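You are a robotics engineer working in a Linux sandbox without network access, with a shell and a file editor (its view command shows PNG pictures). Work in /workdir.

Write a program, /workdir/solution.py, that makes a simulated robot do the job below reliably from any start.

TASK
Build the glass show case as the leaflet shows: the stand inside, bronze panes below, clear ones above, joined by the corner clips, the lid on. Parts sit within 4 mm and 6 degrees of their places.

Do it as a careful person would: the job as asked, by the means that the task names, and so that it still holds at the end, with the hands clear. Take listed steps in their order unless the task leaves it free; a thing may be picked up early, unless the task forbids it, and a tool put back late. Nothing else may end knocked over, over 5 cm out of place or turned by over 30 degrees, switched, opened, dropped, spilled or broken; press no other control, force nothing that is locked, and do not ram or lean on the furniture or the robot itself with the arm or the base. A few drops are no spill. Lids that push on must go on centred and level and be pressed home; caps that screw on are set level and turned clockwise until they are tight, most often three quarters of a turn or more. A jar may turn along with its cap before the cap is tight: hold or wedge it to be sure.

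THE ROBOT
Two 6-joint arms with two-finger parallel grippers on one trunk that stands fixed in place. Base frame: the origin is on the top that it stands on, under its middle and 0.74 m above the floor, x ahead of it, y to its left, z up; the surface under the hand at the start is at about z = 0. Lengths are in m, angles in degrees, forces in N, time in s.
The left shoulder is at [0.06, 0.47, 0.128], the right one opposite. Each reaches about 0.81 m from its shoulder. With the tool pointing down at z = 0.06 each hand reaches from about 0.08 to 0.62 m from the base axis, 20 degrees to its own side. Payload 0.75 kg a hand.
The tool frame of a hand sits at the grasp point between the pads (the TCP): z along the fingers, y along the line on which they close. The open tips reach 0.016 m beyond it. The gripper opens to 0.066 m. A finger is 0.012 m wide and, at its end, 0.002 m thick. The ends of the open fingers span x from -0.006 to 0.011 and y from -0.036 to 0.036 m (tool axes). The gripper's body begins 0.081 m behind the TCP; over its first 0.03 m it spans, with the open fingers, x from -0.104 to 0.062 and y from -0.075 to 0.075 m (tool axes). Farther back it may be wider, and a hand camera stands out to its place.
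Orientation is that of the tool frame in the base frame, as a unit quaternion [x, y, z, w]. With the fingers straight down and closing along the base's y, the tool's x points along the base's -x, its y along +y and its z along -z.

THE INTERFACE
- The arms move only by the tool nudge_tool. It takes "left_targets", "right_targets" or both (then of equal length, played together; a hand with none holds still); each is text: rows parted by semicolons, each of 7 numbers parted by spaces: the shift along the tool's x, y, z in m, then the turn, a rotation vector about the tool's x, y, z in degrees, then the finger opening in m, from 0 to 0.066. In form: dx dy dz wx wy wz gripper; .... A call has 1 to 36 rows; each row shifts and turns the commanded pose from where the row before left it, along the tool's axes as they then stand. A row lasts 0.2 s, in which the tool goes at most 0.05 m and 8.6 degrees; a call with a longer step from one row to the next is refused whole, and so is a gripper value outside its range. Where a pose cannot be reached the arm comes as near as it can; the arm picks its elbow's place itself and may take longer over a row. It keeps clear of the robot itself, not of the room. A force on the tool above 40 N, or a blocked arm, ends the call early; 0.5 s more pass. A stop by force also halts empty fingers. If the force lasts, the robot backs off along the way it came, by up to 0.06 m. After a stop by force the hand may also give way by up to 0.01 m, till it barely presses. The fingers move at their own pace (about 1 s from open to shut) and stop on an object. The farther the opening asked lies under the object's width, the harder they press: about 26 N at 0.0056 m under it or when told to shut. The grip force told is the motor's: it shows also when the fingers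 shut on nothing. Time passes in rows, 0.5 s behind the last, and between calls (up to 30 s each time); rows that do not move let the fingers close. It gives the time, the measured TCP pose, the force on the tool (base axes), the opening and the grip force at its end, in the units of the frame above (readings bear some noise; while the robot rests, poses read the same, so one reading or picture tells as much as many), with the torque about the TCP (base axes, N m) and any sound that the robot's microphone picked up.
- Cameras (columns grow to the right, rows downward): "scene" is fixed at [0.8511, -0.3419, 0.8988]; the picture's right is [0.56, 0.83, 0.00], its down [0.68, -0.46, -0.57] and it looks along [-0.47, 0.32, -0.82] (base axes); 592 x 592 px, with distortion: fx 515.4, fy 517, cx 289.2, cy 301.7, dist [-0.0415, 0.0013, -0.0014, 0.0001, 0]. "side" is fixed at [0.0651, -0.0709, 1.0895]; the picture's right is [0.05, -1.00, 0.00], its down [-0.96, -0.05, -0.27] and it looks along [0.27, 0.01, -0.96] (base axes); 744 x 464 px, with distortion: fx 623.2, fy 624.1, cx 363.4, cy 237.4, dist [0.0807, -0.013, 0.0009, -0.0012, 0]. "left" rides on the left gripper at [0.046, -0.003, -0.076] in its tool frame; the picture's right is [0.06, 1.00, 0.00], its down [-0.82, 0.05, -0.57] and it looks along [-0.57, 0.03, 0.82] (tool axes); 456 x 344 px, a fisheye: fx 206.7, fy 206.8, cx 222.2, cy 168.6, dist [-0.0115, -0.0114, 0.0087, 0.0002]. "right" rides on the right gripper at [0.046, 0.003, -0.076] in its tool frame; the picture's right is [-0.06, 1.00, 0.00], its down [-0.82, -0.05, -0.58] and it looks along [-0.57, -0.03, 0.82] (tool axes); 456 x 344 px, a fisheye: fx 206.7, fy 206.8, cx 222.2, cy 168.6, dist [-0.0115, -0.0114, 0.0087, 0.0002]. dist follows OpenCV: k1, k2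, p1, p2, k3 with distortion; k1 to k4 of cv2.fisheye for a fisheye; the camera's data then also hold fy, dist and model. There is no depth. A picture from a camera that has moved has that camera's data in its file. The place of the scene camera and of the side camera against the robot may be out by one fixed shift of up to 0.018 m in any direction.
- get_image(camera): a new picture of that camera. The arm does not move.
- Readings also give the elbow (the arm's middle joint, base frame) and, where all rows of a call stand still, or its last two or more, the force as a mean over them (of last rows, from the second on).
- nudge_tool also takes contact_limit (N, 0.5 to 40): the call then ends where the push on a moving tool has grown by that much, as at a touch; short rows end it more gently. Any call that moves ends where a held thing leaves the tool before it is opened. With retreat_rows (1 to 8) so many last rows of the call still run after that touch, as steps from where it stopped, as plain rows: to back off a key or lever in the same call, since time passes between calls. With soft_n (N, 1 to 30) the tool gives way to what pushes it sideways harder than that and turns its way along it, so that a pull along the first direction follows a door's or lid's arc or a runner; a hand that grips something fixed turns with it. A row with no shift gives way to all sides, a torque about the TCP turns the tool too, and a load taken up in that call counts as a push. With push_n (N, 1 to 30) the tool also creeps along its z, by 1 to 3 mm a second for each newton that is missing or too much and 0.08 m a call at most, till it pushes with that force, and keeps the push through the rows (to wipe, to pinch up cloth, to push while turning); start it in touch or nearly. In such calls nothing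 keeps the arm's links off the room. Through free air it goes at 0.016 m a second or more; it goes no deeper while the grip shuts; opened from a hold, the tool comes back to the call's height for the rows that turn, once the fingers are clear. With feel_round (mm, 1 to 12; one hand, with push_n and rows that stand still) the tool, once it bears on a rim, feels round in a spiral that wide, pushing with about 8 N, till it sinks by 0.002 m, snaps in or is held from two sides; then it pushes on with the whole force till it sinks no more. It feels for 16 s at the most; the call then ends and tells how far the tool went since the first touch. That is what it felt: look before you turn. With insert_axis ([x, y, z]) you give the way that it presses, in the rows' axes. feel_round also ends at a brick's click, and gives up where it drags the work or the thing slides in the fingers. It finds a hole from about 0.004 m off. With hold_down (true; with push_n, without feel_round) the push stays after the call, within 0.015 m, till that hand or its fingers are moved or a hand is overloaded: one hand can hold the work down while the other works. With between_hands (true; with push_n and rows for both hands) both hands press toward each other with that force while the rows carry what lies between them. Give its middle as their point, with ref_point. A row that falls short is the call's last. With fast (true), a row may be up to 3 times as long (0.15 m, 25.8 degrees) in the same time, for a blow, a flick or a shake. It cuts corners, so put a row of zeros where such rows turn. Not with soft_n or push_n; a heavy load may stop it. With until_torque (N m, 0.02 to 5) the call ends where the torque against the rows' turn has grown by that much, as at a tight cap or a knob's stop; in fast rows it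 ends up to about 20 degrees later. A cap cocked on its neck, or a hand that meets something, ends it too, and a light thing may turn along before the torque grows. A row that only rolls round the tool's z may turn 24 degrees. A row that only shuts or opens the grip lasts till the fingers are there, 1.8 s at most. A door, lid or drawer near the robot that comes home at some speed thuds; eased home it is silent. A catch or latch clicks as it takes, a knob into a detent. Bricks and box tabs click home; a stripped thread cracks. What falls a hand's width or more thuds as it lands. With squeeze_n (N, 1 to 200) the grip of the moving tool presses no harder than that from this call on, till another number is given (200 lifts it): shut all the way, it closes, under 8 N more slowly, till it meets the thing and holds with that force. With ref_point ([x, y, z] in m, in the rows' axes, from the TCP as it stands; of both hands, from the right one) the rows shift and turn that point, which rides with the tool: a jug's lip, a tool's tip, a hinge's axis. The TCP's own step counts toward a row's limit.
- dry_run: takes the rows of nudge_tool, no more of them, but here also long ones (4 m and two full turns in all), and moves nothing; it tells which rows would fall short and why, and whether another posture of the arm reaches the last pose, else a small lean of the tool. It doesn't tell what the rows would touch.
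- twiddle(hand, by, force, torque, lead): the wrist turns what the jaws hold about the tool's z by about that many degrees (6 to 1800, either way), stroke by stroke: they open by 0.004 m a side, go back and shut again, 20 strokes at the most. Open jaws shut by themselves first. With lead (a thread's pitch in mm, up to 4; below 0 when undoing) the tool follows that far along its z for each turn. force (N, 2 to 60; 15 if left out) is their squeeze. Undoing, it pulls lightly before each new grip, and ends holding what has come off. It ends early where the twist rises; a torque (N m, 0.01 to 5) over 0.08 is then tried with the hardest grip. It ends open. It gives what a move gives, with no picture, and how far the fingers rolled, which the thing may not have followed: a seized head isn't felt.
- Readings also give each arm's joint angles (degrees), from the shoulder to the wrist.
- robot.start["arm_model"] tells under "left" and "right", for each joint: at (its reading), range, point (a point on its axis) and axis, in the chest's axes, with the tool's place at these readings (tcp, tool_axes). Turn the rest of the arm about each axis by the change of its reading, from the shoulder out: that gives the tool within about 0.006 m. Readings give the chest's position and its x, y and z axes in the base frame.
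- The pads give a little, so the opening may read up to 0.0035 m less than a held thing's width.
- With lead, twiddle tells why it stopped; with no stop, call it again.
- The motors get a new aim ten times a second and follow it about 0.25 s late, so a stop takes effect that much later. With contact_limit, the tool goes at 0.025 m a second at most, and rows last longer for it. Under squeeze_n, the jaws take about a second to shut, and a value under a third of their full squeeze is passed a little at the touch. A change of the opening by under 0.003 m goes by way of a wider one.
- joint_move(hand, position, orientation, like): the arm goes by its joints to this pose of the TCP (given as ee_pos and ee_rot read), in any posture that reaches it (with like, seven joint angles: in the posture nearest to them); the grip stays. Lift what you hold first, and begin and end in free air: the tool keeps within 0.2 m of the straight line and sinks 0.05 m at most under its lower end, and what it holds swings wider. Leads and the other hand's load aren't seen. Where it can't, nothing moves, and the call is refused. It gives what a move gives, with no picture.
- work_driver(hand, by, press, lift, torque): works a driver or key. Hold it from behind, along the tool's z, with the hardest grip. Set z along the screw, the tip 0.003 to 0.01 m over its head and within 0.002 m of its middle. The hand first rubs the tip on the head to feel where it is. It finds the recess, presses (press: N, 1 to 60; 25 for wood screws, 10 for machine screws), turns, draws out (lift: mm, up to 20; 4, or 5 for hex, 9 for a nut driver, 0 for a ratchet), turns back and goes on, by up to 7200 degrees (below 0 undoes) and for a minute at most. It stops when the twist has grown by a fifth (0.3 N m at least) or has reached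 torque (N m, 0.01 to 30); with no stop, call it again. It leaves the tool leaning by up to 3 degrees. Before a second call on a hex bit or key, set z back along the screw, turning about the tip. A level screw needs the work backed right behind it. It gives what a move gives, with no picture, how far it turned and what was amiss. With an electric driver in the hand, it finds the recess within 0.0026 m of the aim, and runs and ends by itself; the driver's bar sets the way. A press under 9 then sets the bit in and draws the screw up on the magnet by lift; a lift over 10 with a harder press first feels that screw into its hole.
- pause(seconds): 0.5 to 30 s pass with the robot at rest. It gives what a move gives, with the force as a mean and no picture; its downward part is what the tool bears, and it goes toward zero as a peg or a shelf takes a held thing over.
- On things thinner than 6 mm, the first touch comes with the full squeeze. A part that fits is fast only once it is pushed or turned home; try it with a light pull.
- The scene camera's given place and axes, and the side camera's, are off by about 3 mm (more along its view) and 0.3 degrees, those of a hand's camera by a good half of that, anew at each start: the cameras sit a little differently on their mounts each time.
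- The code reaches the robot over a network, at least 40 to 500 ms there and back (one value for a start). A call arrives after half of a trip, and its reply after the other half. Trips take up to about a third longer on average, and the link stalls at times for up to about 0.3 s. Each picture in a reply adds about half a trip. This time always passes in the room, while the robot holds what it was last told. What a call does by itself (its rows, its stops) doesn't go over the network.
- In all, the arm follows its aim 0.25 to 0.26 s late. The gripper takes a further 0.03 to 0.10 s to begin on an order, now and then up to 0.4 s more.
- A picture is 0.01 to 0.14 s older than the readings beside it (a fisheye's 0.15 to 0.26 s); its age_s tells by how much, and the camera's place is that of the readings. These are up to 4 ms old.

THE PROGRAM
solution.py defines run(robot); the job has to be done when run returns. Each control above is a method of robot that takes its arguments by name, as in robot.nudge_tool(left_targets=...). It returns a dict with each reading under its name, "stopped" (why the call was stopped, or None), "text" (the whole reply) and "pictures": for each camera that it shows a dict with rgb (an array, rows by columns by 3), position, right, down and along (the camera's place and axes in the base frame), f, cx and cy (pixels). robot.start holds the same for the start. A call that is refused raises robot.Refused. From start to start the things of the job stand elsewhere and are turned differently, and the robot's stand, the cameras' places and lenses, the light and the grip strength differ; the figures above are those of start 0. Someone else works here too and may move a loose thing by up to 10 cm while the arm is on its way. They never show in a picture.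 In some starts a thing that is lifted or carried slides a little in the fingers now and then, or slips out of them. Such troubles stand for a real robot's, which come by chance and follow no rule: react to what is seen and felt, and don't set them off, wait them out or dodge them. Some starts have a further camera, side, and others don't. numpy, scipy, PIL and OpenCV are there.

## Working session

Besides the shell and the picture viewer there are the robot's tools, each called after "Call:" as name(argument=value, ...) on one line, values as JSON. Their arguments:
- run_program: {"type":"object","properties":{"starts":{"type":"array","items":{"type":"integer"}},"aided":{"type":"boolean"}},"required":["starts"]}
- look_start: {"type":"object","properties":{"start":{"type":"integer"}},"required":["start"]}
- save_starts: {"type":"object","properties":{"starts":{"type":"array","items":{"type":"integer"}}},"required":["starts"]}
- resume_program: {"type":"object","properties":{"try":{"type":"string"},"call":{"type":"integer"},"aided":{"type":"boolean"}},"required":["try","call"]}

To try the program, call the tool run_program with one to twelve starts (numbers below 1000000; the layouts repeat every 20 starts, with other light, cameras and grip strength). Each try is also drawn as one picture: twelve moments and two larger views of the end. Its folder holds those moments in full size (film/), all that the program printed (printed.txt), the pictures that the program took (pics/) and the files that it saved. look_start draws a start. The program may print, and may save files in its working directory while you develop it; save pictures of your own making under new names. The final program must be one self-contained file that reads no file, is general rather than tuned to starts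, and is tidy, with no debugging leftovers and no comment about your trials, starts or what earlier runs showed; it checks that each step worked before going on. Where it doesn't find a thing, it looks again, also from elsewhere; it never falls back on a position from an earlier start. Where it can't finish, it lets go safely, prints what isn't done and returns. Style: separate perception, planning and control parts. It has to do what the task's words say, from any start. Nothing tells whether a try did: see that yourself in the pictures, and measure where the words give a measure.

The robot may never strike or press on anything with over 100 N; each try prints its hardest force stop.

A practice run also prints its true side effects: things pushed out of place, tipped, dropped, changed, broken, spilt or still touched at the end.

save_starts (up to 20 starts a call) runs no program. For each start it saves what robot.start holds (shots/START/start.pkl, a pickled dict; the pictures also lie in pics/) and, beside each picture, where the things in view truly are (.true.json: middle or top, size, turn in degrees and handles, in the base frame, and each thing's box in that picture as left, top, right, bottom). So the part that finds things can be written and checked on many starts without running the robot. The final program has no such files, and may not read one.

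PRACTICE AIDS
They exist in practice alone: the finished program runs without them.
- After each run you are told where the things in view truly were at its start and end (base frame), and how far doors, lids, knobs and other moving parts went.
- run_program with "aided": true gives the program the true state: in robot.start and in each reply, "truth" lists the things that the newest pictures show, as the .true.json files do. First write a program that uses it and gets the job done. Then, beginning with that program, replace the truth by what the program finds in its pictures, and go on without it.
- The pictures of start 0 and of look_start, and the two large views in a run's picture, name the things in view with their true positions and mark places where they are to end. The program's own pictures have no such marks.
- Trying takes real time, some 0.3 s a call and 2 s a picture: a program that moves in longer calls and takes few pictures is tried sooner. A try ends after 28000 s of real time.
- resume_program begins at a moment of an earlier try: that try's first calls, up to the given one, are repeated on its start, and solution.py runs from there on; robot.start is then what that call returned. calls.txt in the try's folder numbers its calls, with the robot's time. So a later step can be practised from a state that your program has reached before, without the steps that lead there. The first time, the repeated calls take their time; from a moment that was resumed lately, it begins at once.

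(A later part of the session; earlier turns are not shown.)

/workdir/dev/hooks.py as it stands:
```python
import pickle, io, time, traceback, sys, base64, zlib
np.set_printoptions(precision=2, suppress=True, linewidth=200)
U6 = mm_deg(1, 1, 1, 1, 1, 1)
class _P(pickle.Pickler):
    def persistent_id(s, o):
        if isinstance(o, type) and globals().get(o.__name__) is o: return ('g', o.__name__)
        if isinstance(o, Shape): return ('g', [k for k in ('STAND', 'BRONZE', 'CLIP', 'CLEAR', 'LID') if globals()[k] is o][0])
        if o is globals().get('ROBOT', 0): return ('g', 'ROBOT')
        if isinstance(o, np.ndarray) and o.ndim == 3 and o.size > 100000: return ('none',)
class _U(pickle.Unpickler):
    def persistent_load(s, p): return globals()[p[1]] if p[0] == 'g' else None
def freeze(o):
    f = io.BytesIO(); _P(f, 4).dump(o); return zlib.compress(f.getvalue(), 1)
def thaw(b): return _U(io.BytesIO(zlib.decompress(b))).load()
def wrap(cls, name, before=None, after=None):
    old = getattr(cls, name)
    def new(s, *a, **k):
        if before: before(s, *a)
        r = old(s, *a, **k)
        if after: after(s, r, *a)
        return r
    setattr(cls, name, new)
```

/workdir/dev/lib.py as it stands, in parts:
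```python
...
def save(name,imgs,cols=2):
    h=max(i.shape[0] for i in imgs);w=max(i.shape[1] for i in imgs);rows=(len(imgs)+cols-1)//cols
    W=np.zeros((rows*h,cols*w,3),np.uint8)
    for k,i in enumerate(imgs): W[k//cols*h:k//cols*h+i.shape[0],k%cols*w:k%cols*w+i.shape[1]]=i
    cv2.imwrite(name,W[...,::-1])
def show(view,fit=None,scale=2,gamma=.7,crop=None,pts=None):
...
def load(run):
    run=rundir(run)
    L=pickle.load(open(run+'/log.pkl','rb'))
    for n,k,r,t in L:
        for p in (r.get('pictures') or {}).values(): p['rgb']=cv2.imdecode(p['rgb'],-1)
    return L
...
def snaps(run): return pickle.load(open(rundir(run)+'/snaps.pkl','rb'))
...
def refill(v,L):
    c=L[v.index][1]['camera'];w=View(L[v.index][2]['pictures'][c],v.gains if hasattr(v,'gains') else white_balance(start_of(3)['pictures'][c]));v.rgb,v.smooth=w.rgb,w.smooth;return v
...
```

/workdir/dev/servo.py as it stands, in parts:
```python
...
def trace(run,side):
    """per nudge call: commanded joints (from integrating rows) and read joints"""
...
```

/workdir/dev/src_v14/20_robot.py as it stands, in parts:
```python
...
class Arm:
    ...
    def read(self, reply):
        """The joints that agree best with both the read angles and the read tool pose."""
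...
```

```bash
cd /workdir; cat > dev/t43.py <<'E'
import glob,re
for f in sorted(glob.glob('runs/02[6-9]*/trace.txt')):
    L=open(f).read().split('\n')
    for i,l in enumerate(L):
        if ' PANESEARCH' in l:
            k=l.split()[0];M=[x for x in L[max(0,i-45):i] if x.startswith(k+' ') and ' meas ' in x and 'pane' in x]
            sup=[(float(x.split()[5]),int(x.split()[7])) for x in M]
            nxt=L[i+1]
            if sup and max(s for s,n in sup[:5])>.38 and 'none' in l: print(f[5:17],k,M[0].split()[2],sup[:6],l[len(k):][:50],'|',nxt[:60])
E
python3 dev/t43.py | cut -c1-220
```

```text
027_start507 434 clear [(0.21, 69), (0.14, 181), (0.14, 175), (0.48, 33), (0.01, 29), (0.02, 28)]  PANESEARCH 6 none | 434 FETCH clear pane right from 47.0 -175.0 15.0 rest - lean
027_start507 586 clear [(0.28, 43), (0.47, 23), (0.23, 37), (0.07, 56), (0.18, 93), (0.18, 92)]  PANESEARCH 6 none | 587    moved l 16 off -0.0 0.6 -0.3 0.1 -0.1 -0.2 
027_start511 366 bronze [(0.09, 25), (0.21, 29), (0.06, 12), (0.27, 18), (0.39, 19), (0.21, 20)]  PANESEARCH 6 none | 367    moved r 19 off -0.0 0.3 0.5 0.2 -0.3 0.1 
028_start530 102 bronze [(0.32, 127), (0.25, 104), (0.24, 53), (0.13, 118), (0.69, 138), (0.7, 138)]  PANESEARCH 6 none | 102 FETCH bronze pane left from 88.8 172.5 14.2 rest - lean 
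028_start530 389 bronze [(0.45, 7), (0.28, 28), (0.13, 36), (0.22, 44), (0.22, 83), (0.7, 77)]  PANESEARCH 6 none | 390    moved r 1 off -0.1 0.7 -0.1 0.1 -0.2 0.1 
028_start539 175 bronze [(0.2, 21), (0.42, 16), (0.23, 144), (0.66, 149), (0.18, 146), (0.67, 143)]  PANESEARCH 6 none | 175 FETCH bronze pane left from 47.3 169.6 14.9 rest - lean 
028_start543 247 bronze [(0.35, 59), (0.25, 26), (0.13, 124), (0.18, 127), (0.81, 122), (0.18, 91)]  PANESEARCH 6 none | 247 NO SALVAGE
028_start556 162 bronze [(0.18, 92), (0.15, 46), (0.17, 124), (0.18, 162), (0.75, 154), (0.75, 159)]  PANESEARCH 6 none | 162 FETCH bronze pane left from 130.7 176.5 14.9 rest - lean
029_start574 380 clear [(0.18, 88), (0.24, 102), (0.42, 44), (0.13, 58), (0.1, 63), (0.07, 75)]  PANESEARCH 6 none | 381    moved l 4 off -0.1 -0.2 -1.0 -0.0 0.3 -0.1 
029_start574 440 clear [(0.37, 23), (0.22, 42), (0.58, 14), (0.04, 50), (0.05, 68), (0.08, 119)]  PANESEARCH 6 none | 441    moved r 6 off 0.9 0.3 -1.4 -0.0 -0.1 0.1 
029_start574 452 clear [(0.35, 4), (0.0, 0), (0.37, 4), (0.52, 4), (0.0, 1), (0.0, 0)]  PANESEARCH 6 none | 453    moved l 15 off 1.8 -0.5 0.1 -0.3 -0.7 -0.1 
029_start574 488 clear [(0.45, 6), (0.2, 5), (0.0, 0), (0.24, 4), (0.1, 7), (0.07, 9)]  PANESEARCH 6 none | 489    moved r 12 off 0.9 0.0 0.2 0.2 -0.3 0.2 
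029_start577 412 clear [(0.27, 152), (0.43, 111), (0.02, 134), (0.15, 184), (0.11, 125), (0.06, 132)]  PANESEARCH 6 none | 412 FETCH clear pane right from 5.0 -175.0 15.0 rest - lean 
```

```bash
cd /workdir; cat > dev/t44.py <<'E'
exec(open('/workdir/dev/lib.py').read());ROBOT=None
np.set_printoptions(suppress=True,precision=1,linewidth=200)
L=load('29:574');S=[(i,b) for t,i,b in snaps('29:574') if t=='panesearch']
T=[t for l in L[330:400] for t in (l[2].get('truth') or []) if t['name']=='clear pane'];print({str(t['centre'])+str(t.get('turn'))+str(t.get('tilt')) for t in T})
ims=[]
for i,b in S[:2]:
    sight,views,shape,spot=thaw(b);[refill(v,L) for v in views];print(i,spot)
    ims+=[show(v,scale=1.2,pts=np.array([[.067,-.115,.081]])) for v in views[:6:2]]
save('v/a.png',ims,3)
E
python3 dev/t44.py
```

```text
{'[0.305, 0.011, 0.193]None0', '[0.436, -0.225, 0.07]None0', '[0.372, -0.165, 0.081]None28', '[0.348, -0.225, 0.07]None5'}
344 [ 0.1 -0.1]
356 [ 0.  -0.1]
```

```bash
cd /workdir; ls; wc -l src/*.py; ls dev | head -100
```

```text
dev
pics
runs
shots
solution.py
src
start0
v
   173 src/10_geometry.py
   179 src/20_robot.py
   286 src/30_tracker.py
   316 src/40_shapes.py
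   268 src/50_world.py
   251 src/55_search.py
   129 src/57_fallen.py
   124 src/60_planning.py
   238 src/65_choices.py
    96 src/67_salvage.py
   273 src/70_control.py
   456 src/80_job.py
  2789 total
base.py
bench.py
clipP.pkl
cliptest.py
crops.py
cuetest.py
depth.py
det.py
det2.py
drops.py
e1.py
e2.py
e3.py
e4.py
ed.py
enters.pkl
enters.py
f493.pkl
fails.py
feat.py
feat2.py
featfit.py
featfit2.py
final_v1.py
held_LID.pkl
heldtest.py
holdjumps.py
hooks.py
ikfit.py
inhand.py
jumps.py
kin.py
lagfit.py
lessons.py
lessons2.py
lib.py
lib_old.py
lifttest.py
logger.py
meas.py
mk.sh
mkres.py
mkviews.py
mon.sh
monte.py
paneplan.py
perview.py
pic.py
pix.py
pixplot.py
plan.py
plan1.py
pp.py
ps
ps.py
ps_extract.py
ps_list.py
redet.py
relook.py
remeas.py
res.py
selfhit.pkl
servo.py
slideR.pkl
slidedata.pkl
slidedata.py
slideprof.py
slideprof2.py
slides.py
slidetest.py
slipview.py
src_old
src_v1
src_v10
src_v11
src_v12
src_v13
src_v14
src_v2
src_v3
src_v4
src_v5
src_v6
src_v7
src_v8
src_v9
standprior.py
t.py
t10.py
t11.py
t12.py
t13.py
t14.py
t2.py
t20.py
t21.py
t22.py
t3.py
t30.py
t31.py
```

```bash
cd /workdir; cat src/55_search.py
```

```text
def ground_under(points):
    """The height of the board or the table under each point."""
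    low, high = BENCH.RIM.min(0)[:2], BENCH.RIM.max(0)[:2]
    return BOARD_TOP * ((points[..., :2] > low) & (points[..., :2] < high)).all(-1)


def settled(shape, pose):
    """A pose that stands on z = 0, raised and tilted until it rests on the board, the table or both."""
    points = shape.body.at(pose).points
    feet = points[points[:, 2] < MM]
    feet = (feet + np.linspace(0, 1, 25)[:, None, None, None] * (feet[:, None] - feet)).reshape(-1, 3)
    heights, middle = ground_under(feet), feet.mean(0) * (1, 1, 0)
    if np.ptp(heights) == 0:
        return raised(pose, heights[0])
    rows = np.c_[(feet - middle)[:, :2], np.ones(len(feet))]
    along_x, along_y, height = linprog((0, 0, 1), -rows, -heights, bounds=[(-0.4, 0.4)] * 2 + [(0, None)]).x
    return raised(about(middle, motion(np.array([0, 0, 0, along_y, -along_x, 0]))), height) @ pose


class Clues:
    """What the colours in one picture tell about loose parts, where nothing known is in the way."""

    PALETTE = np.array([GREY, TAN, GREEN, BROWN, BRASS], np.float32)
    IN_SHADE = np.array([(0.2, 0.05), (0.08, 0.01), (0, 0), (0, 0), (0, 0)], np.float32)
    STRIDE = 2

    def __init__(self, view, known):
        self.view, self.eye = view, view.pose[:3, 3]
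        found, light = tints(view.smooth), view.smooth.mean(-1) + 10
        self.lightness = light / np.percentile(np.r_[light[np.linalg.norm(found - TAN, axis=-1) < 0.15], 160], 70)
        shade = np.clip(-np.log(self.lightness), -0.2, 1.1)[..., None, None]
        self.distances = np.linalg.norm(found[..., None, :] - self.PALETTE - shade * self.IN_SHADE, axis=-1)
        pixels = np.stack(np.meshgrid(*(np.arange(0.5, size, self.STRIDE) for size in view.size)), -1)
        rays = view.rays(pixels)
        self.floor = self.eye - rays * self.eye[2] / np.minimum(rays[..., 2:], -1e-3)
        self.open = (np.abs(self.floor[..., :2]) < BENCH.TABLE).all(-1) & view.inside(pixels)
        glaring = (view.smooth[::self.STRIDE, ::self.STRIDE, 1] + 10) / view.gains[1] > 255
        self.open &= ~(glaring & (ground_under(self.floor + rays * BOARD_TOP / np.minimum(rays[..., 2:], -1e-3)) > 0))
        if view.blockers is not None:
            self.cover(view.blockers.at(view.pose))
        self.cover(known)

    def cover(self, body):
        self.open[self.open] = ~body.hides(self.eye, self.floor[self.open], 2 * MM)

    def evidence(self, shape):
        """For each pixel, from -1 to 1, whether it has the shape's colours; and whether it counts at all."""
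        own = np.isin(self.PALETTE[:, 0], np.float32(shape.tints)[:, 0])
        margin = self.distances[..., ~own].min(-1) - self.distances[..., own].min(-1)
        counts = cv2.resize(self.open.astype(np.float32), tuple(self.view.size))
        return np.dstack([np.clip(np.minimum(margin, self.lightness - shape.darkest) / 0.1, -1, 1) * counts, counts])

    def on_level(self, evidence, points):
        pixels = self.view.project(points)
        return self.view.colours(pixels, evidence) * self.view.inside(pixels)[..., None]

    def shadow(self, body, centre, cell, half):
        """The body's outline as the camera sees it, on a square grid that lies level about a centre."""
        rays = body.points - self.eye
        points = self.eye + rays * (centre[2] - self.eye[2]) / np.minimum(rays[:, 2:], -1e-3)
        cells = np.rint(16 * np.clip((points - centre)[:, :2] / cell + half, -999, 999)).astype(np.int32)
        image = np.zeros((2 * half + 1,) * 2, np.float32)
        for piece in np.split(cells, body.first_points[1:]):
            cv2.fillConvexPoly(image, cv2.convexHull(piece), 1, shift=4)
        return 0.5 * (image + cv2.erode(image, np.ones((3, 3))))


def level_grid(centre, cell, half_x, half_y):
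    x, y = np.meshgrid(np.arange(-half_x, half_x + 1), np.arange(-half_y, half_y + 1))
    return centre + cell * np.stack([x, y, 0 * x], -1)


class Search:
    """Looks for loose parts of one shape in some pictures: first by colour, then by outline, then by edges."""

    HALF, RANGE = 45, 16
    CONVINCING = 0.42

    def __init__(self, sight, clues, shape):
        self.sight, self.shape, self.clues = sight, shape, clues
        self.evidence = [each.evidence(shape) for each in clues]
        self.cell = np.ptp(shape.body.points, axis=0).max() / 30

    def spots(self, count):
        """The places where most of the shape's colour is seen."""
        cell, foot = 4 * MM, self.shape.body.points[self.shape.body.at(self.shape.rests[0]).points[:, 2] < MM]
        points = level_grid(np.zeros(3), cell, *(BENCH.TABLE / cell).astype(int))
        points[..., 2] = ground_under(points) + 16 * MM
        votes = sum(each.on_level(evidence, points) for each, evidence in zip(self.clues, self.evidence))
        votes = cv2.GaussianBlur(votes, (0, 0), 0.22 * np.ptp(foot[:, 0]) / cell)
        share = votes[..., 0] / (votes[..., 1] + 0.6)
        peaks = (share == cv2.dilate(share, np.ones((7, 7)))) & (share > -0.2) & (votes[..., 0] + votes[..., 1] > 0.5)
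        return points[peaks][np.argsort(-share[peaks])[:count]]

    def patches(self, centre, half):
        grid = level_grid(centre, self.cell, half, half)
        return [each.on_level(evidence, grid) for each, evidence in zip(self.clues, self.evidence)]

    def outlines(self, pose, centre):
        solid = self.shape.solid.at(pose)
        return [each.shadow(solid, centre, self.cell, self.HALF) for each in self.clues]

    def overlap(self, pose):
        """The sum of the evidence within the shape's outlines, and the area of these outlines that counts."""
        centre = self.shape.body.at(pose).points.mean(0)
        pairs = zip(self.patches(centre, self.HALF), self.outlines(pose, centre))
        return sum((patch * outline[..., None]).sum((0, 1)) for patch, outline in pairs) / 30 ** 2

    def poses(self, spot):
        """Poses near a spot whose outlines cover most of the colour, the best first."""
        patches = [np.ascontiguousarray(patch[..., 0]) for patch in self.patches(spot, self.HALF + self.RANGE)]
        levels = np.unique(ground_under(spot + 20 * self.cell * NORMALS))
        found = []
        for level, (rest, turns) in itertools.product(levels, zip(self.shape.rests, self.shape.turns)):
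            scores, poses = [], []
            for yaw in np.arange(0, turns, 10) * DEG:
                flat = shift(*spot[:2], 0) @ turn(EZ, yaw) @ rest
                outlines = self.outlines(raised(flat, level), spot)
                total = sum(cv2.matchTemplate(patch, outline, cv2.TM_CCORR) for patch, outline in zip(patches, outlines))
                _, score, _, cells = cv2.minMaxLoc(total)
                scores.append(score)
                poses.append(shift(*(np.array(cells) - self.RANGE) * self.cell, 0) @ flat)
            for index in np.flatnonzero(scores == maximum_filter1d(scores, 5, mode="wrap")):
                steps = 3 * MM * np.r_[[np.zeros(3)], NORMALS][:1 if len(levels) == 1 else 5]
                found += [settled(self.shape, shift(*step) @ poses[index]) for step in steps]
        ranked = sorted(found, key=lambda pose: -self.overlap(pose)[0])[:30]
        return [pose for index, pose in enumerate(ranked)
                if all(self.shape.apart(pose, other) > 6.5 * MM for other in ranked[:index])][:6]

    def judge(self, pose, area=None):
        """The merit of a pose, mostly from the share of its edges that are seen, and the pose fitted to these edges."""
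        part, points = Part(self.shape, pose), self.shape.body.at(pose).points
        views = [each.view for each in self.clues if each.view.sees(points).any()] or [self.clues[0].view]
        found = self.sight.measure(views, {part: (pose, part.lying_spread(2.5))}, 14)[part]
        evidence, own_area = self.overlap(found.pose)
        points = self.shape.body.at(found.pose).points
        floating = points[:, 2].min() > ground_under(points).max() + 6 * MM
        colour = max(-0.5, evidence / (area or own_area + 0.05))
        return found.support * found.count / (found.count + 15) + 0.13 * colour - 0.2 * floating, found.pose

    def best(self):
        """The likeliest part that is not yet known, or None. A pose that led nowhere more than once counts less."""
        for spot in self.spots(5):
            poses = self.poses(spot)
            evidence, area = self.overlap(poses[0])
            if evidence > 0.15 * area + 0.1:
                merits, poses = zip(*(self.judge(pose, area) for pose in poses))
                merits = np.array(merits) - [0.07 * len(self.sight.world.forgotten_at(self.shape, pose)[1:]) for pose in poses]
                if merits.max() > self.CONVINCING:
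                    return Part(self.shape, poses[merits.argmax()])
        return None


def standing_part(sight, views, shape):
    """A missing part that the pictures show in a place where it can be by now, or in a rack, with its support; or None."""
    world = sight.world
    places = world.open_places(shape) if BUILD_ORDER.index(shape) <= BUILD_ORDER.index(world.next_shape()) else []
    parts = [Part(shape, pose) for pose in places] + [Part(shape, pose, True) for pose in world.free_slots() if not shape.rests]
    spreads = [np.diag(2 * (shape.in_rack if part.racked else shape.slack)) for part in parts]
    findings = [(sight.measure(views, {part: (part.pose, spread)}, 14)[part], part) for part, spread in zip(parts, spreads)]
    for found, part in sorted(findings, key=lambda pair: -pair[0].support)[:1]:
        if found.support > 0.42 and found.count > 30:
            part.place, part.pose = None if part.racked else part.pose, found.pose
            return part, found.support
    return None, 0


def missing_part(sight, clues, shape, spot):
    """A missing part of a shape that some pictures of a spot show, or None."""
    views = [each.view for each in clues]
    if shape.rests:
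        return Search(sight, clues, shape).best() or standing_part(sight, views, shape)[0]
    standing, support = standing_part(sight, views, shape)
    fallen, rival = PaneSearch(sight, views, shape).best(spot)
    return fallen if standing is None or (fallen and rival > support + 0.1) else standing


def find_missing(sight, views, spot=None):
    """Adds to the world those of the missing parts that the pictures show."""
    world = sight.world
    clues = [Clues(view, world.known()) for view in views]
    for shape in (LID, STAND, CLIP, BRONZE, CLEAR):
        while len(views) > 1 and world.lacks(shape):
            part = missing_part(sight, clues, shape, spot)
            if part is None:
                break
            world.add(part)
            for each in clues:
                each.cover(part.solid())
    if not world.lacking():
        world.unexplored = []


def confirm(sight, view, part):
    """The pose of a part that is about to be picked up, from a picture taken just above it; None if it is not there."""
    if part.fallen:
        found = sight.measure([view], {part: (part.pose, part.fallen_spread(2))}, 14)[part]
        return found.pose if found.support > 0.4 else None
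    if part.shape.rests and part.level() < BOARD_TOP + 5 * MM:
        merit, pose = Search(sight, [Clues(view, sight.world.known([part]))], part.shape).judge(part.pose)
        return pose if merit > Search.CONVINCING or part.found_again else None
    found = sight.measure([view], {part: (part.pose, np.diag(part.shape.in_rack if part.racked else part.shape.slack))}, 14)[part]
    return found.pose if found.support > 0.35 else part.pose


def measure_in_hand(sight, views, hand, others):
    """Fits a held part, and others with it. The part may have slid or turned between the pads, even by a lot."""
    part, tool = hand.part, views[0].pose @ inverse(hand.model.seat())
    hand.grasp(part, hand.grip, part.pose)

    def fit(pose, reach):
        return sight.measure(views, {part: (pose, hand.spread_of_part()), **others}, reach)

    def scan(slid, turned):
        pose = tool @ shift(*tool[2, :3] * (-1, 0, -1) * slid * MM) @ about(PAD, turn(EY, turned * DEG)) @ hand.hold
        return sight.measure(views, {part: (pose, hand.spread_of_part(part.shape.sliding))}, 30)[part]

    def clarity(found):
        """The hand's own camera sees a pane edge on, and cannot tell whether it has slid."""
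        support, count = found.in_last_view if isinstance(part.shape, Pane) else (found.support, found.count)
        return support * count / (count + 4)

    def gain(slip):
        """A slip has to show the more plainly the larger it is, above all if it is not the way that things fall."""
        step = offset(tool @ shift(*PAD), slip.pose @ inverse(findings[part].pose) @ tool @ shift(*PAD))
        size = np.linalg.norm(step / mm_deg(3, 3, 6, 8, 8, 8))
        return clarity(slip) - clarity(findings[part]) - 0.04 + 0.15 * np.expm1(-size ** 2)

    holds = [hand.hold] + [inverse(hand.grip.tool)] * int(hand.off_centre() > 4 * MM)
    findings = max((fit(tool @ hold, 16) for hold in holds), key=lambda each: clarity(each[part]))
    slips = [scan(4, 0)]
    if max(clarity(findings[part]), clarity(slips[0])) < part.shape.usual_support:
        slips += [scan(slid, turned) for slid in (0, part.shape.longest_slide) for turned in (-36, -18, 0, 18, 36)]
    slip = max(slips, key=gain)
    return fit(slip.pose, 9) if gain(slip) > 0 else findings


def slide_of_pane(view, hand):
    """How far a held pane has slid down between the pads, from the picture of that hand's camera."""
    shape, camera = PaneEdgeOn(hand.part.shape), hand.model.camera(hand.joints)
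    spread = hand.spread_of_part() * (0.8, 0.8, 0.8, 1, 0.4, 1)

    def likelihood(drop):
        pose = raised(hand.part.pose, -drop)
        fit = Fit(lambda x: [Sighting(view, shape, camera, pose @ motion(spread @ x[:6]), Pane.swell * x[6])], 7,
                  lambda x: None, (9, 3), 2000)
        return fit.score + Fit.TRUST * np.log(2) * fit.support()[1] - 3 * (drop > 0)

    return max(np.arange(0, 30, 5) * MM, key=likelihood)
```

```bash
cd /workdir; cat src/80_job.py
```

```text
class Crew:
    """Takes the two hands through free air, and takes pictures with them."""

    def __init__(self, robot):
        base = locate_robot(robot)
        self.world, self.hands = World(base), []
        self.hands += [Hand(robot, side, base, self.hands) for side in SIDES]
        self.sight = Sight(robot, self.world, self.hands)
        self.viewpoints = collections.deque(maxlen=5)

    def other(self, hand):
        return self.hands[1 - self.hands.index(hand)]

    def obstacles(self, hand):
        return union([self.world.obstacles([hand.part]), self.other(hand).outline()])

    def room(self, hand):
        load = None if hand.part is None else hand.part.shape.body.at(hand.hold)
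        return Room(hand, self.obstacles(hand), max(hand.width, hand.opening), load)

    def go(self, hand, choices, insist=True):
        """Takes the arm to the first of some postures to which there is a way."""
        room = self.room(hand)
        for joints in itertools.islice((joints for joints in choices if joints is not None), 6):
            route = room.route(hand.joints, joints)
            if route is not None:
                return hand.follow(route)
        if insist and self.other(hand).part is None and self.park(self.other(hand)):
            return self.go(hand, choices, False)
        raise Trouble(f"there is no free way for the {hand.side} arm")

    def park(self, hand):
        """Takes an arm out of the way; tells whether it had to move."""
        parked = np.radians([-5 if hand.side == "left" else 5, -35, 125, 0, 80, 0])
        moving = travel(hand.joints, parked) > 0.02
        if moving:
            self.go(hand, [parked], False)
        return moving

    def make_way(self, hand, tools):
        """Parks the other arm unless it is well clear of this one, and of its load, at all these tool poses."""
        other = self.other(hand)
        bodies = [hand.outline(joints) for joints in map(hand.model.solve, tools) if joints is not None]
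        bodies += [hand.part.shape.body.at(tool @ hand.hold) for tool in tools if hand.part is not None]
        if any(body.gaps(other.outline()).min() < 35 * MM for body in bodies):
            self.park(other)

    def rise_clear(self, hand):
        """Lifts a hand straight up, as little as will free it."""
        room, tool = self.room(hand), hand.tool()
        rises = [(height, hand.model.solve(raised(tool, height))) for height in np.arange(0, 0.1, 0.015)]
        costs = [(np.maximum(8 * MM - room.gaps(joints), 0).sum() + 0.05 * height, height) for height, joints in rises if joints is not None]
        if costs and min(costs)[1] > 0:
            hand.glide([raised(tool, min(costs)[1])])

    def inspect(self, spots, distances=(0.22, 0.28), elevations=(50, 66, 84)):
        """Pictures of some spots on one side of the case, each from another direction."""
        hand, views = self.hands[int(spots[0][1] < 0)], []
        for x, y in spots:
            target = np.array([x, y, 0.03])
            with contextlib.suppress(Trouble):
                self.rise_clear(hand)
                hand.opening = WIDE_OPEN
                ways = [(effort + sameness(target, hand.model.camera(joints), self.viewpoints), joints)
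                        for effort, joints in vantages(hand, self.room(hand), target, distances, elevations, 12)]
                self.go(hand, [joints for _, joints in cheapest_first(ways)])
                views.append(self.sight.look(hand))
                self.viewpoints.append(views[-1].pose)
        return views

    def explore(self):
        """Calibrates both arms over the bench, and finds the loose parts at the board's two ends."""
        for hand in self.hands:
            hand.synchronise()
            self.sight.look(hand)
        views = []
        for hand, side in zip(self.hands, (1, -1)):
            self.park(self.other(hand))
            views += self.inspect([(0.02, 0.14 * side)])
            views += self.inspect([(x, 0.36 * side) for x in (0.13, 0, 0.06)])
        find_missing(self.sight, views)

    def search(self):
        """Looks for the missing parts: closely where they were last seen, and then all over the table."""
        missed = [part.body().points.mean(0)[:2] for part in self.world.forgotten[::-1] if self.world.lacks(part.shape)]
        near, pane = missed[0] if missed else (0, 0.36), isinstance(self.world.lacking()[0], Pane)
        spots = sorted(corners((-0.16, 0.04, 0.24), (-0.46, -0.28, -0.09, 0.09, 0.28, 0.46)), key=lambda spot: np.linalg.norm(spot - near))
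        if pane:
            rounds = [([spot] * 6, (0.22, 0.28, 0.34), (40, 54, 70)) for spot in missed[:1] + spots[:4] + missed[:1] + spots[4:]]
        else:
            rounds = [([spot] * 4, (0.18, 0.22, 0.28), (40, 54, 70)) for spot in missed[:1]] + [([spot] * 3,) for spot in spots]
        for arguments in rounds:
            find_missing(self.sight, self.inspect(*arguments), arguments[0][0])
            if not self.world.lacking():
                return
        raise Hopeless(f"a {self.world.lacking()[0].name} cannot be found")


# ======================================================================================
# The job
# ======================================================================================

class Builder(Crew):
    """Does the leaflet's steps, checks each, and goes on after those that fail."""

    HOVER = 7 * MM
    PATIENCE = 24

    def fetch(self, part, hand, grip):
        """Picks a part up, after a last look at it from just above."""
        hand.opening = opening_for(part.shape, grip)
        rise = headroom(part.top(), part.pose @ grip.tool, hand.opening)
        self.make_way(hand, [raised(part.pose @ grip.tool, height) for height in (0, 0.06)])
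        self.go(hand, [posture(hand, raised(part.pose @ grip.tool, rise))])
        pose = confirm(self.sight, self.sight.look(hand), part)
        if pose is None:
            self.world.forget(part)
            raise Trouble(f"the {part.shape.name} is not where it was")
        part.pose, tool = pose, pose @ grip.tool
        self.world.untouched.discard(part)
        try:
            hand.reach([raised(tool, rise - 8 * MM), tool], 2 * MM)
            hand.close_on(part, grip)
        except Trouble:
            for each in [part] + self.world.lying_near(part, 0.1):
                self.world.forget(each)
            raise
        self.lift(hand)

    def lift(self, hand):
        """Lifts what was just gripped, a pane first just clear of its slot. What lies badly in the fingers is put back."""
        part, tool, pose = hand.part, hand.tool(), hand.part.pose
        for height in (part.shape.depth + 7 * MM, LIFT) if isinstance(part.shape, Pane) else (LIFT,):
            hand.reach([raised(tool, height)], 6 * MM, 7 * MM)
            if not self.holds_well(hand) and len(part.failures) < 2:
                hand.lower(tool)
                part.pose = pose
                self.let_go(hand)
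                self.world.forget(part)
                raise Trouble(f"the {part.shape.name} lay badly in the fingers")

    def holds_well(self, hand):
        part, view = hand.part, self.sight.look(hand)
        if isinstance(part.shape, Pane):
            hand.grasp(part, hand.grip, raised(part.pose, -slide_of_pane(view, hand)))
            part.recognised = True
        else:
            self.measure_held(hand, [view], {})
        return hand.feels(hand.grip) and part.recognised and hand.off_centre() < part.shape.off_centre

    def scoop_up(self, part, rescue, run_up):
        """Takes a fallen pane by an edge. It comes to lie along the pads as it is lifted."""
        hand, scoop = rescue.hand, rescue.scoop
        hand.opening, part.pose = scoop.opening, rescue.edge
        self.make_way(hand, [part.pose @ run_up, rescue.way_out])
        self.go(hand, [posture(hand, raised(part.pose @ run_up, height)) for height in (8 * MM, 0)])
        pose = confirm(self.sight, self.sight.look(hand), part)
        if pose is None:
            raise Trouble(f"the {part.shape.name} is not where it was")
        hand.reach([pose @ run_up], MM)
        hand.glide([pose @ scoop.tool], 3 * MM)
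        hand.set_opening(0, 2)
        if hand.width > 2 * MM:
            hand.grasp(part, scoop.grip, hand.tool() @ inverse(scoop.grip.tool))
            hand.glide([rescue.way_out])
            if hand.feels(scoop.grip):
                return
            hand.glide([pose @ scoop.tool])
        hand.release(scoop.opening - hand.width)
        hand.glide([pose @ run_up])
        raise Trouble(f"the fingers did not get the {part.shape.name} as they should")

    def slide_along(self, part, drag):
        """Sets the fingertips on a pane that lies about level, and slides it."""
        hand = drag.hand
        hand.opening = 0.03
        self.make_way(hand, drag.tools)
        self.go(hand, [posture(hand, raised(drag.tools[0], 0.03))])
        hand.glide([raised(tool, -5 * MM) for tool in drag.tools])
        hand.glide([raised(hand.tool(), 0.03)])
        part.pose = drag.tools[-1] @ inverse(drag.tools[0]) @ part.pose

    def salvage(self, part):
        """Picks a fallen pane up, or else slides it to where that can be done; tells whether there was a way."""
        salvage = Salvage(self.world, self.hands, part)
        rescue = salvage.rescue(part.pose)
        drag = None if rescue else salvage.drag()
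        if rescue is None and drag is None:
            return False
        try:
            if rescue:
                self.scoop_up(part, rescue, salvage.run_up(rescue.scoop))
            else:
                self.slide_along(part, drag)
                raise Trouble(f"the {part.shape.name} had to be slid to where it can be taken")
        finally:
            if part.holder is None:
                self.world.forget(part)
        return True

    def pass_over(self, part, passing, taker, grip):
        """Hands a part from one hand to the other in mid-air."""
        giver = passing.giver
        self.make_way(giver, [passing.pose @ inverse(giver.hold)])
        self.go(giver, [posture(giver, passing.pose @ inverse(giver.hold))])
        self.sight.look(giver)
        taker.opening = opening_for(part.shape, grip)
        self.go(taker, [posture(taker, part.pose @ grip.tool @ shift(0, 0, -STAND_OFF))])
        view = self.sight.look(taker)
        spread = spread_about(part.pose, part.pose @ grip.tool, mm_deg(2.5, 2.5, 2.5, 1.2, 1.2, 1.2))
        found = self.sight.measure([view], {part: (part.pose, spread)}, 16)[part]
        if found.support < 0.15:
            raise Trouble(f"the {taker.side} hand does not see the {part.shape.name} that it is to take")
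        error = found.pose @ inverse(part.pose)
        try:
            taker.reach([found.pose @ grip.tool @ shift(0, 0, -back) for back in (STAND_OFF - 10 * MM, 0)], 2 * MM)
            taker.close_on(part, grip, error)
        finally:
            free = giver if part.holder is taker else taker
            free.release(part.shape.play + 6 * MM)
            free.glide([free.tool() @ shift(0, 0, -STAND_OFF)], 6 * MM)

    def guesses(self, hand, place):
        """Where the parts that will bear the held one are taken to be, and how surely."""
        return {part: (part.place, np.diag(part.shape.slack)) for part, _ in self.world.bearers(hand.part.shape, place)}

    def measure_held(self, hand, views, others):
        """Measures how the part lies in the hand, whose own picture comes first, and some other parts along with it."""
        part = hand.part
        findings = measure_in_hand(self.sight, views, hand, others)
        for each, found in findings.items():
            each.pose = found.pose
        hand.hold, part.recognised = inverse(hand.tool()) @ part.pose, findings[part].support > 0.28

    def watch(self, hand, place, unlike):
        """Brings the other hand's camera to where it best sees the held part come to a place; gives its pose."""
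        watcher, part, hover = self.other(hand), hand.part, raised(place, hand.part.shape.depth + self.HOVER)
        tool = hover @ inverse(hand.hold)
        opaque = [part.shape.solid.at(hover)] if part.shape.opaque else []
        murky = [each.solid() for each in self.world.parts if each.shape is BRONZE and each is not part]
        hiders = union([self.world.hiders([part]), fingers(round(hand.width / MM)).at(tool)] + opaque + murky)
        guesses, camera = {part: (hover, hand.spread_of_part()), **self.guesses(hand, place)}, tool @ hand.model.seat()
        doubts = [(each.shape, at, np.linalg.inv(spread @ spread.T) + 0.3 * hand.lens.information(camera, each.shape, at, hiders))
                  for each, (at, spread) in guesses.items()]
        low, high = (hand.outline(hand.model.solve(pose @ inverse(hand.hold))) for pose in (place, hover))
        room = Room(watcher, union([self.obstacles(watcher), low]), WIDE_OPEN)
        watcher.opening = WIDE_OPEN
        mouth = apply(raised(place, part.shape.depth), part.shape.keys)
        self.go(watcher, watching(watcher, room, union([hiders, high]), mouth, doubts, unlike))
        return watcher.model.camera(watcher.joints)

    def survey(self, hand, place):
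        """Measures the held part and its bearers with both hands' cameras; gives the pose in which it will sit."""
        views = [self.sight.look(each) for each in (hand, self.other(hand))]
        self.measure_held(hand, views, self.guesses(hand, place))
        return self.world.seat_for(hand.part.shape, place)

    def line_up(self, hand, place, seat, entry):
        """Brings the held part over its opening, ready for the stroke; gives its seat as last seen."""
        for _ in range(3):
            tool, keys = seat @ entry.touch @ inverse(hand.hold), apply(hand.hold, hand.part.shape.keys)
            far = np.abs(hand.misses(raised(tool, self.HOVER), keys)).max() > 3 * MM
            if far:
                hand.glide([raised(tool, self.HOVER)], free=True)
            hand.line_up(tool, keys, 0.6 * MM)
            if not far:
                break
            seat = self.survey(hand, place)
        return seat

    def enter(self, hand, place, seat, entry):
        """Takes the held part into its opening and presses it home; tells whether it sits."""
        part, shape = hand.part, hand.part.shape
        middle = shape.keys.mean(0)
        hand.stroke(apply(seat @ entry.touch, middle)[2] - entry.dip, apply(hand.hold, middle))
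        if entry.path:
            hand.glide([seat @ pose @ inverse(hand.hold) for pose in entry.path], 3 * MM)
        if part.height_over(seat) > shape.depth - 4 * MM:
            return False
        for press in (2.5 * MM, 5 * MM):
            hand.glide([raised(seat, -press) @ inverse(hand.hold)], 3 * MM)
            seat = self.survey(hand, place)
            if not 2 * MM < part.height_over(seat) < shape.depth - 5 * MM:
                break
        return part.recognised and part.height_over(seat) < 2 * MM

    def true_up(self, hand, place):
        """Brings a seated part, and with it those that bear it, upright and over its place."""
        part, push = hand.part, np.zeros(6)
        for _ in range(3):
            if part.sideways_of(place) < part.shape.leeway or not self.guesses(hand, place):
                break
            push = 0.5 * (push + offset(part.pose, place) * (1, 1, 0, 0, 0, 1))
            hand.glide([nudged(raised(place, -1.5 * MM), push) @ inverse(hand.hold)], 2 * MM)
            self.survey(hand, place)

    def approach(self, hand, place):
        """Carries the held part to a little way over its opening."""
        hover = raised(place @ hand.part.shape.entry(0).touch, self.HOVER) @ inverse(hand.hold)
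        self.make_way(hand, [raised(hover, height) for height in (-0.02, 0.04)])
        self.go(hand, [posture(hand, raised(hover, height)) for height in (22 * MM, 14 * MM)])

    def insert(self, hand, place):
        """Puts the held part into a place, trying in several ways and watching from more than one side."""
        part, shape, planned, cameras = hand.part, hand.part.shape, hand.hold, []
        self.approach(hand, place)
        for attempt in range(6):
            if attempt % 2 == 0:
                cameras.append(self.watch(hand, place, cameras))
            seat, entry = self.survey(hand, place), shape.entry(attempt)
            part.tired = not hand.feels(hand.grip)
            if part.tired or np.linalg.norm(offset(planned, hand.hold)[3:]) > 10 * DEG:
                raise Trouble(f"the {shape.name} has slid in the fingers")
            seat = self.line_up(hand, place, seat, entry)
            if self.enter(hand, place, seat, entry):
                return self.true_up(hand, place)
            clear = raised(seat, shape.depth + self.HOVER) @ inverse(hand.hold)
            hand.glide([raised(hand.tool(), clear[2, 3] - hand.tool()[2, 3] + 4 * MM),
                        raised(seat @ shape.entry(attempt + 1).touch, self.HOVER) @ inverse(hand.hold)], free=True)
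        part.tired = True
        raise Trouble(f"the {shape.name} would not go in")

    def set_down(self, hand, pose):
        """Lowers the held part until it bears on the board or the table."""
        planned = hand.hold
        self.make_way(hand, [raised(pose @ inverse(planned), height) for height in (0, 0.06)])
        self.go(hand, [posture(hand, raised(pose @ inverse(planned), LIFT))])
        hold = hand.hold if self.holds_well(hand) else planned
        hand.lower(raised(pose @ inverse(hold), -2 * MM))
        hand.part.pose = shift(*(hand.part.pose - pose)[:2, 3], 0) @ pose

    def let_go(self, hand):
        part = hand.part
        hand.release(part.shape.play)
        hand.reach([raised(hand.tool(), headroom(part.top(), hand.tool(), hand.opening))], 6 * MM, 7 * MM)

    def check(self, part):
        """Looks with both hands at a part that was just built in; if it does not sit, it is to be taken again."""
        views = [self.sight.look(hand) for hand in self.hands]
        fits = [self.sight.measure(views, {part: (pose, np.diag(2 * part.shape.slack))})[part] for pose in (part.pose, part.place)]
        found = max(fits, key=lambda each: each.support)
        part.pose = found.pose
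        if found.support < 0.15:
            self.world.forget(part)
            raise Trouble(f"the {part.shape.name} has left its place")
        if part.height_over(part.place) > 4 * MM and len(part.failures) < 3:
            part.place = None
            raise Trouble(f"the {part.shape.name} does not sit")

    def deliver(self, part, transfer):
        hand = transfer.hand
        if transfer.final or not part.shape.rests:
            place = hand.right_way_up(transfer.goal)
            self.insert(hand, place)
            part.place, part.racked = (place, False) if transfer.final else (None, True)
        else:
            self.set_down(hand, transfer.goal)
        self.let_go(hand)
        if transfer.final:
            self.check(part)

    def plan(self, shape):
        """The part to move next, and how: one of the shape that comes next, or one that has to be put away first."""
        held = [hand.part for hand in self.hands if hand.part is not None]
        if held and (held[0].tired or held[0].shape is not shape or self.world.lacking()):
            held[0].tired = False
            return held[0], Planner(self.world, self.hands, held[0]).put_away()
        spare = [part for part in self.world.spare(shape) if not part.fallen]
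        if not spare:
            return make_room(self.world, self.hands, self.world.spare(shape)[0])
        part, transfer = choose(self.world, self.hands, held or spare)
        stuck = transfer.hand is None and shape.rests and not held
        return make_room(self.world, self.hands, part) if stuck else (part, transfer)

    def advance(self, shape):
        """Moves one part."""
        part, transfer = self.plan(shape)
        if transfer.hand is None:
            if part.fallen and len(self.world.forgotten_at(part.shape, part.pose)) > 1:
                raise Hopeless(f"a {part.shape.name} lies where the fingers cannot take it")
            part.tired = part.holder is not None
            if part.holder is None:
                self.world.forget(part)
            raise Trouble(f"there is no way to move the {part.shape.name}")
        try:
            if part.holder is None:
                self.fetch(part, *(transfer.passing[:2] if transfer.passing else transfer[1:3]))
            if transfer.passing:
                self.pass_over(part, transfer.passing, transfer.hand, transfer.grip)
            self.deliver(part, transfer)
        except Trouble:
            again = any(np.allclose(earlier.goal, transfer.goal) for earlier in part.failures)
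            part.tired = part.holder is not None and (part.tired or again)
            part.failures.append(transfer)
            raise

    def recover(self):
        """Notes what the hands no longer hold, and lifts them clear."""
        for hand in self.hands:
            if hand.has_lost_part():
                self.world.forget(hand.part)
                hand.release(0.02)
            self.rise_clear(hand)

    def build(self):
        self.explore()
        for _ in range(self.PATIENCE):
            try:
                self.recover()
                while (shape := self.world.next_shape()) is not None:
                    free = all(hand.part is None for hand in self.hands)
                    if free and self.world.lacking():
                        self.search()
                    elif not (free and any(self.salvage(part) for part in self.world.spare(shape) if part.fallen)):
                        self.advance(shape)
                return
            except Trouble as trouble:
                print(f"Setback: {trouble}.")
        raise Hopeless("too many steps have failed")

    def abandon(self, hand):
        """Leaves a held part on a free spot, just as it hangs."""
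        transfer = Planner(self.world, self.hands, hand.part).lay_down()
        if transfer.hand is not None:
            self.set_down(hand, transfer.goal)
            self.let_go(hand)

    def finish(self):
        """Puts down whatever is still held, and takes both hands away from the work."""
        with contextlib.suppress(Trouble):
            self.recover()
        for hand in self.hands:
            with contextlib.suppress(Trouble):
                if hand.part is not None:
                    hand.part.tired = True
                    self.advance(hand.part.shape)
            with contextlib.suppress(Trouble):
                if hand.part is not None:
                    self.abandon(hand)
        for hand in self.hands:
            with contextlib.suppress(Trouble):
                self.park(hand)


def run(robot):
    builder = None
    try:
        builder = Builder(robot)
        builder.build()
    except (Trouble, Hopeless) as reason:
        print(f"Giving up: {reason}.")
    if builder is not None:
        builder.finish()
    left = [(shape, builder.world.open_places(shape) if builder else shape.places) for shape in BUILD_ORDER]
    left = [f"{len(places)} x {shape.name}" for shape, places in left if places]
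    print("Not built in: " + ", ".join(left) + "." if left else "The show case is built.")
```

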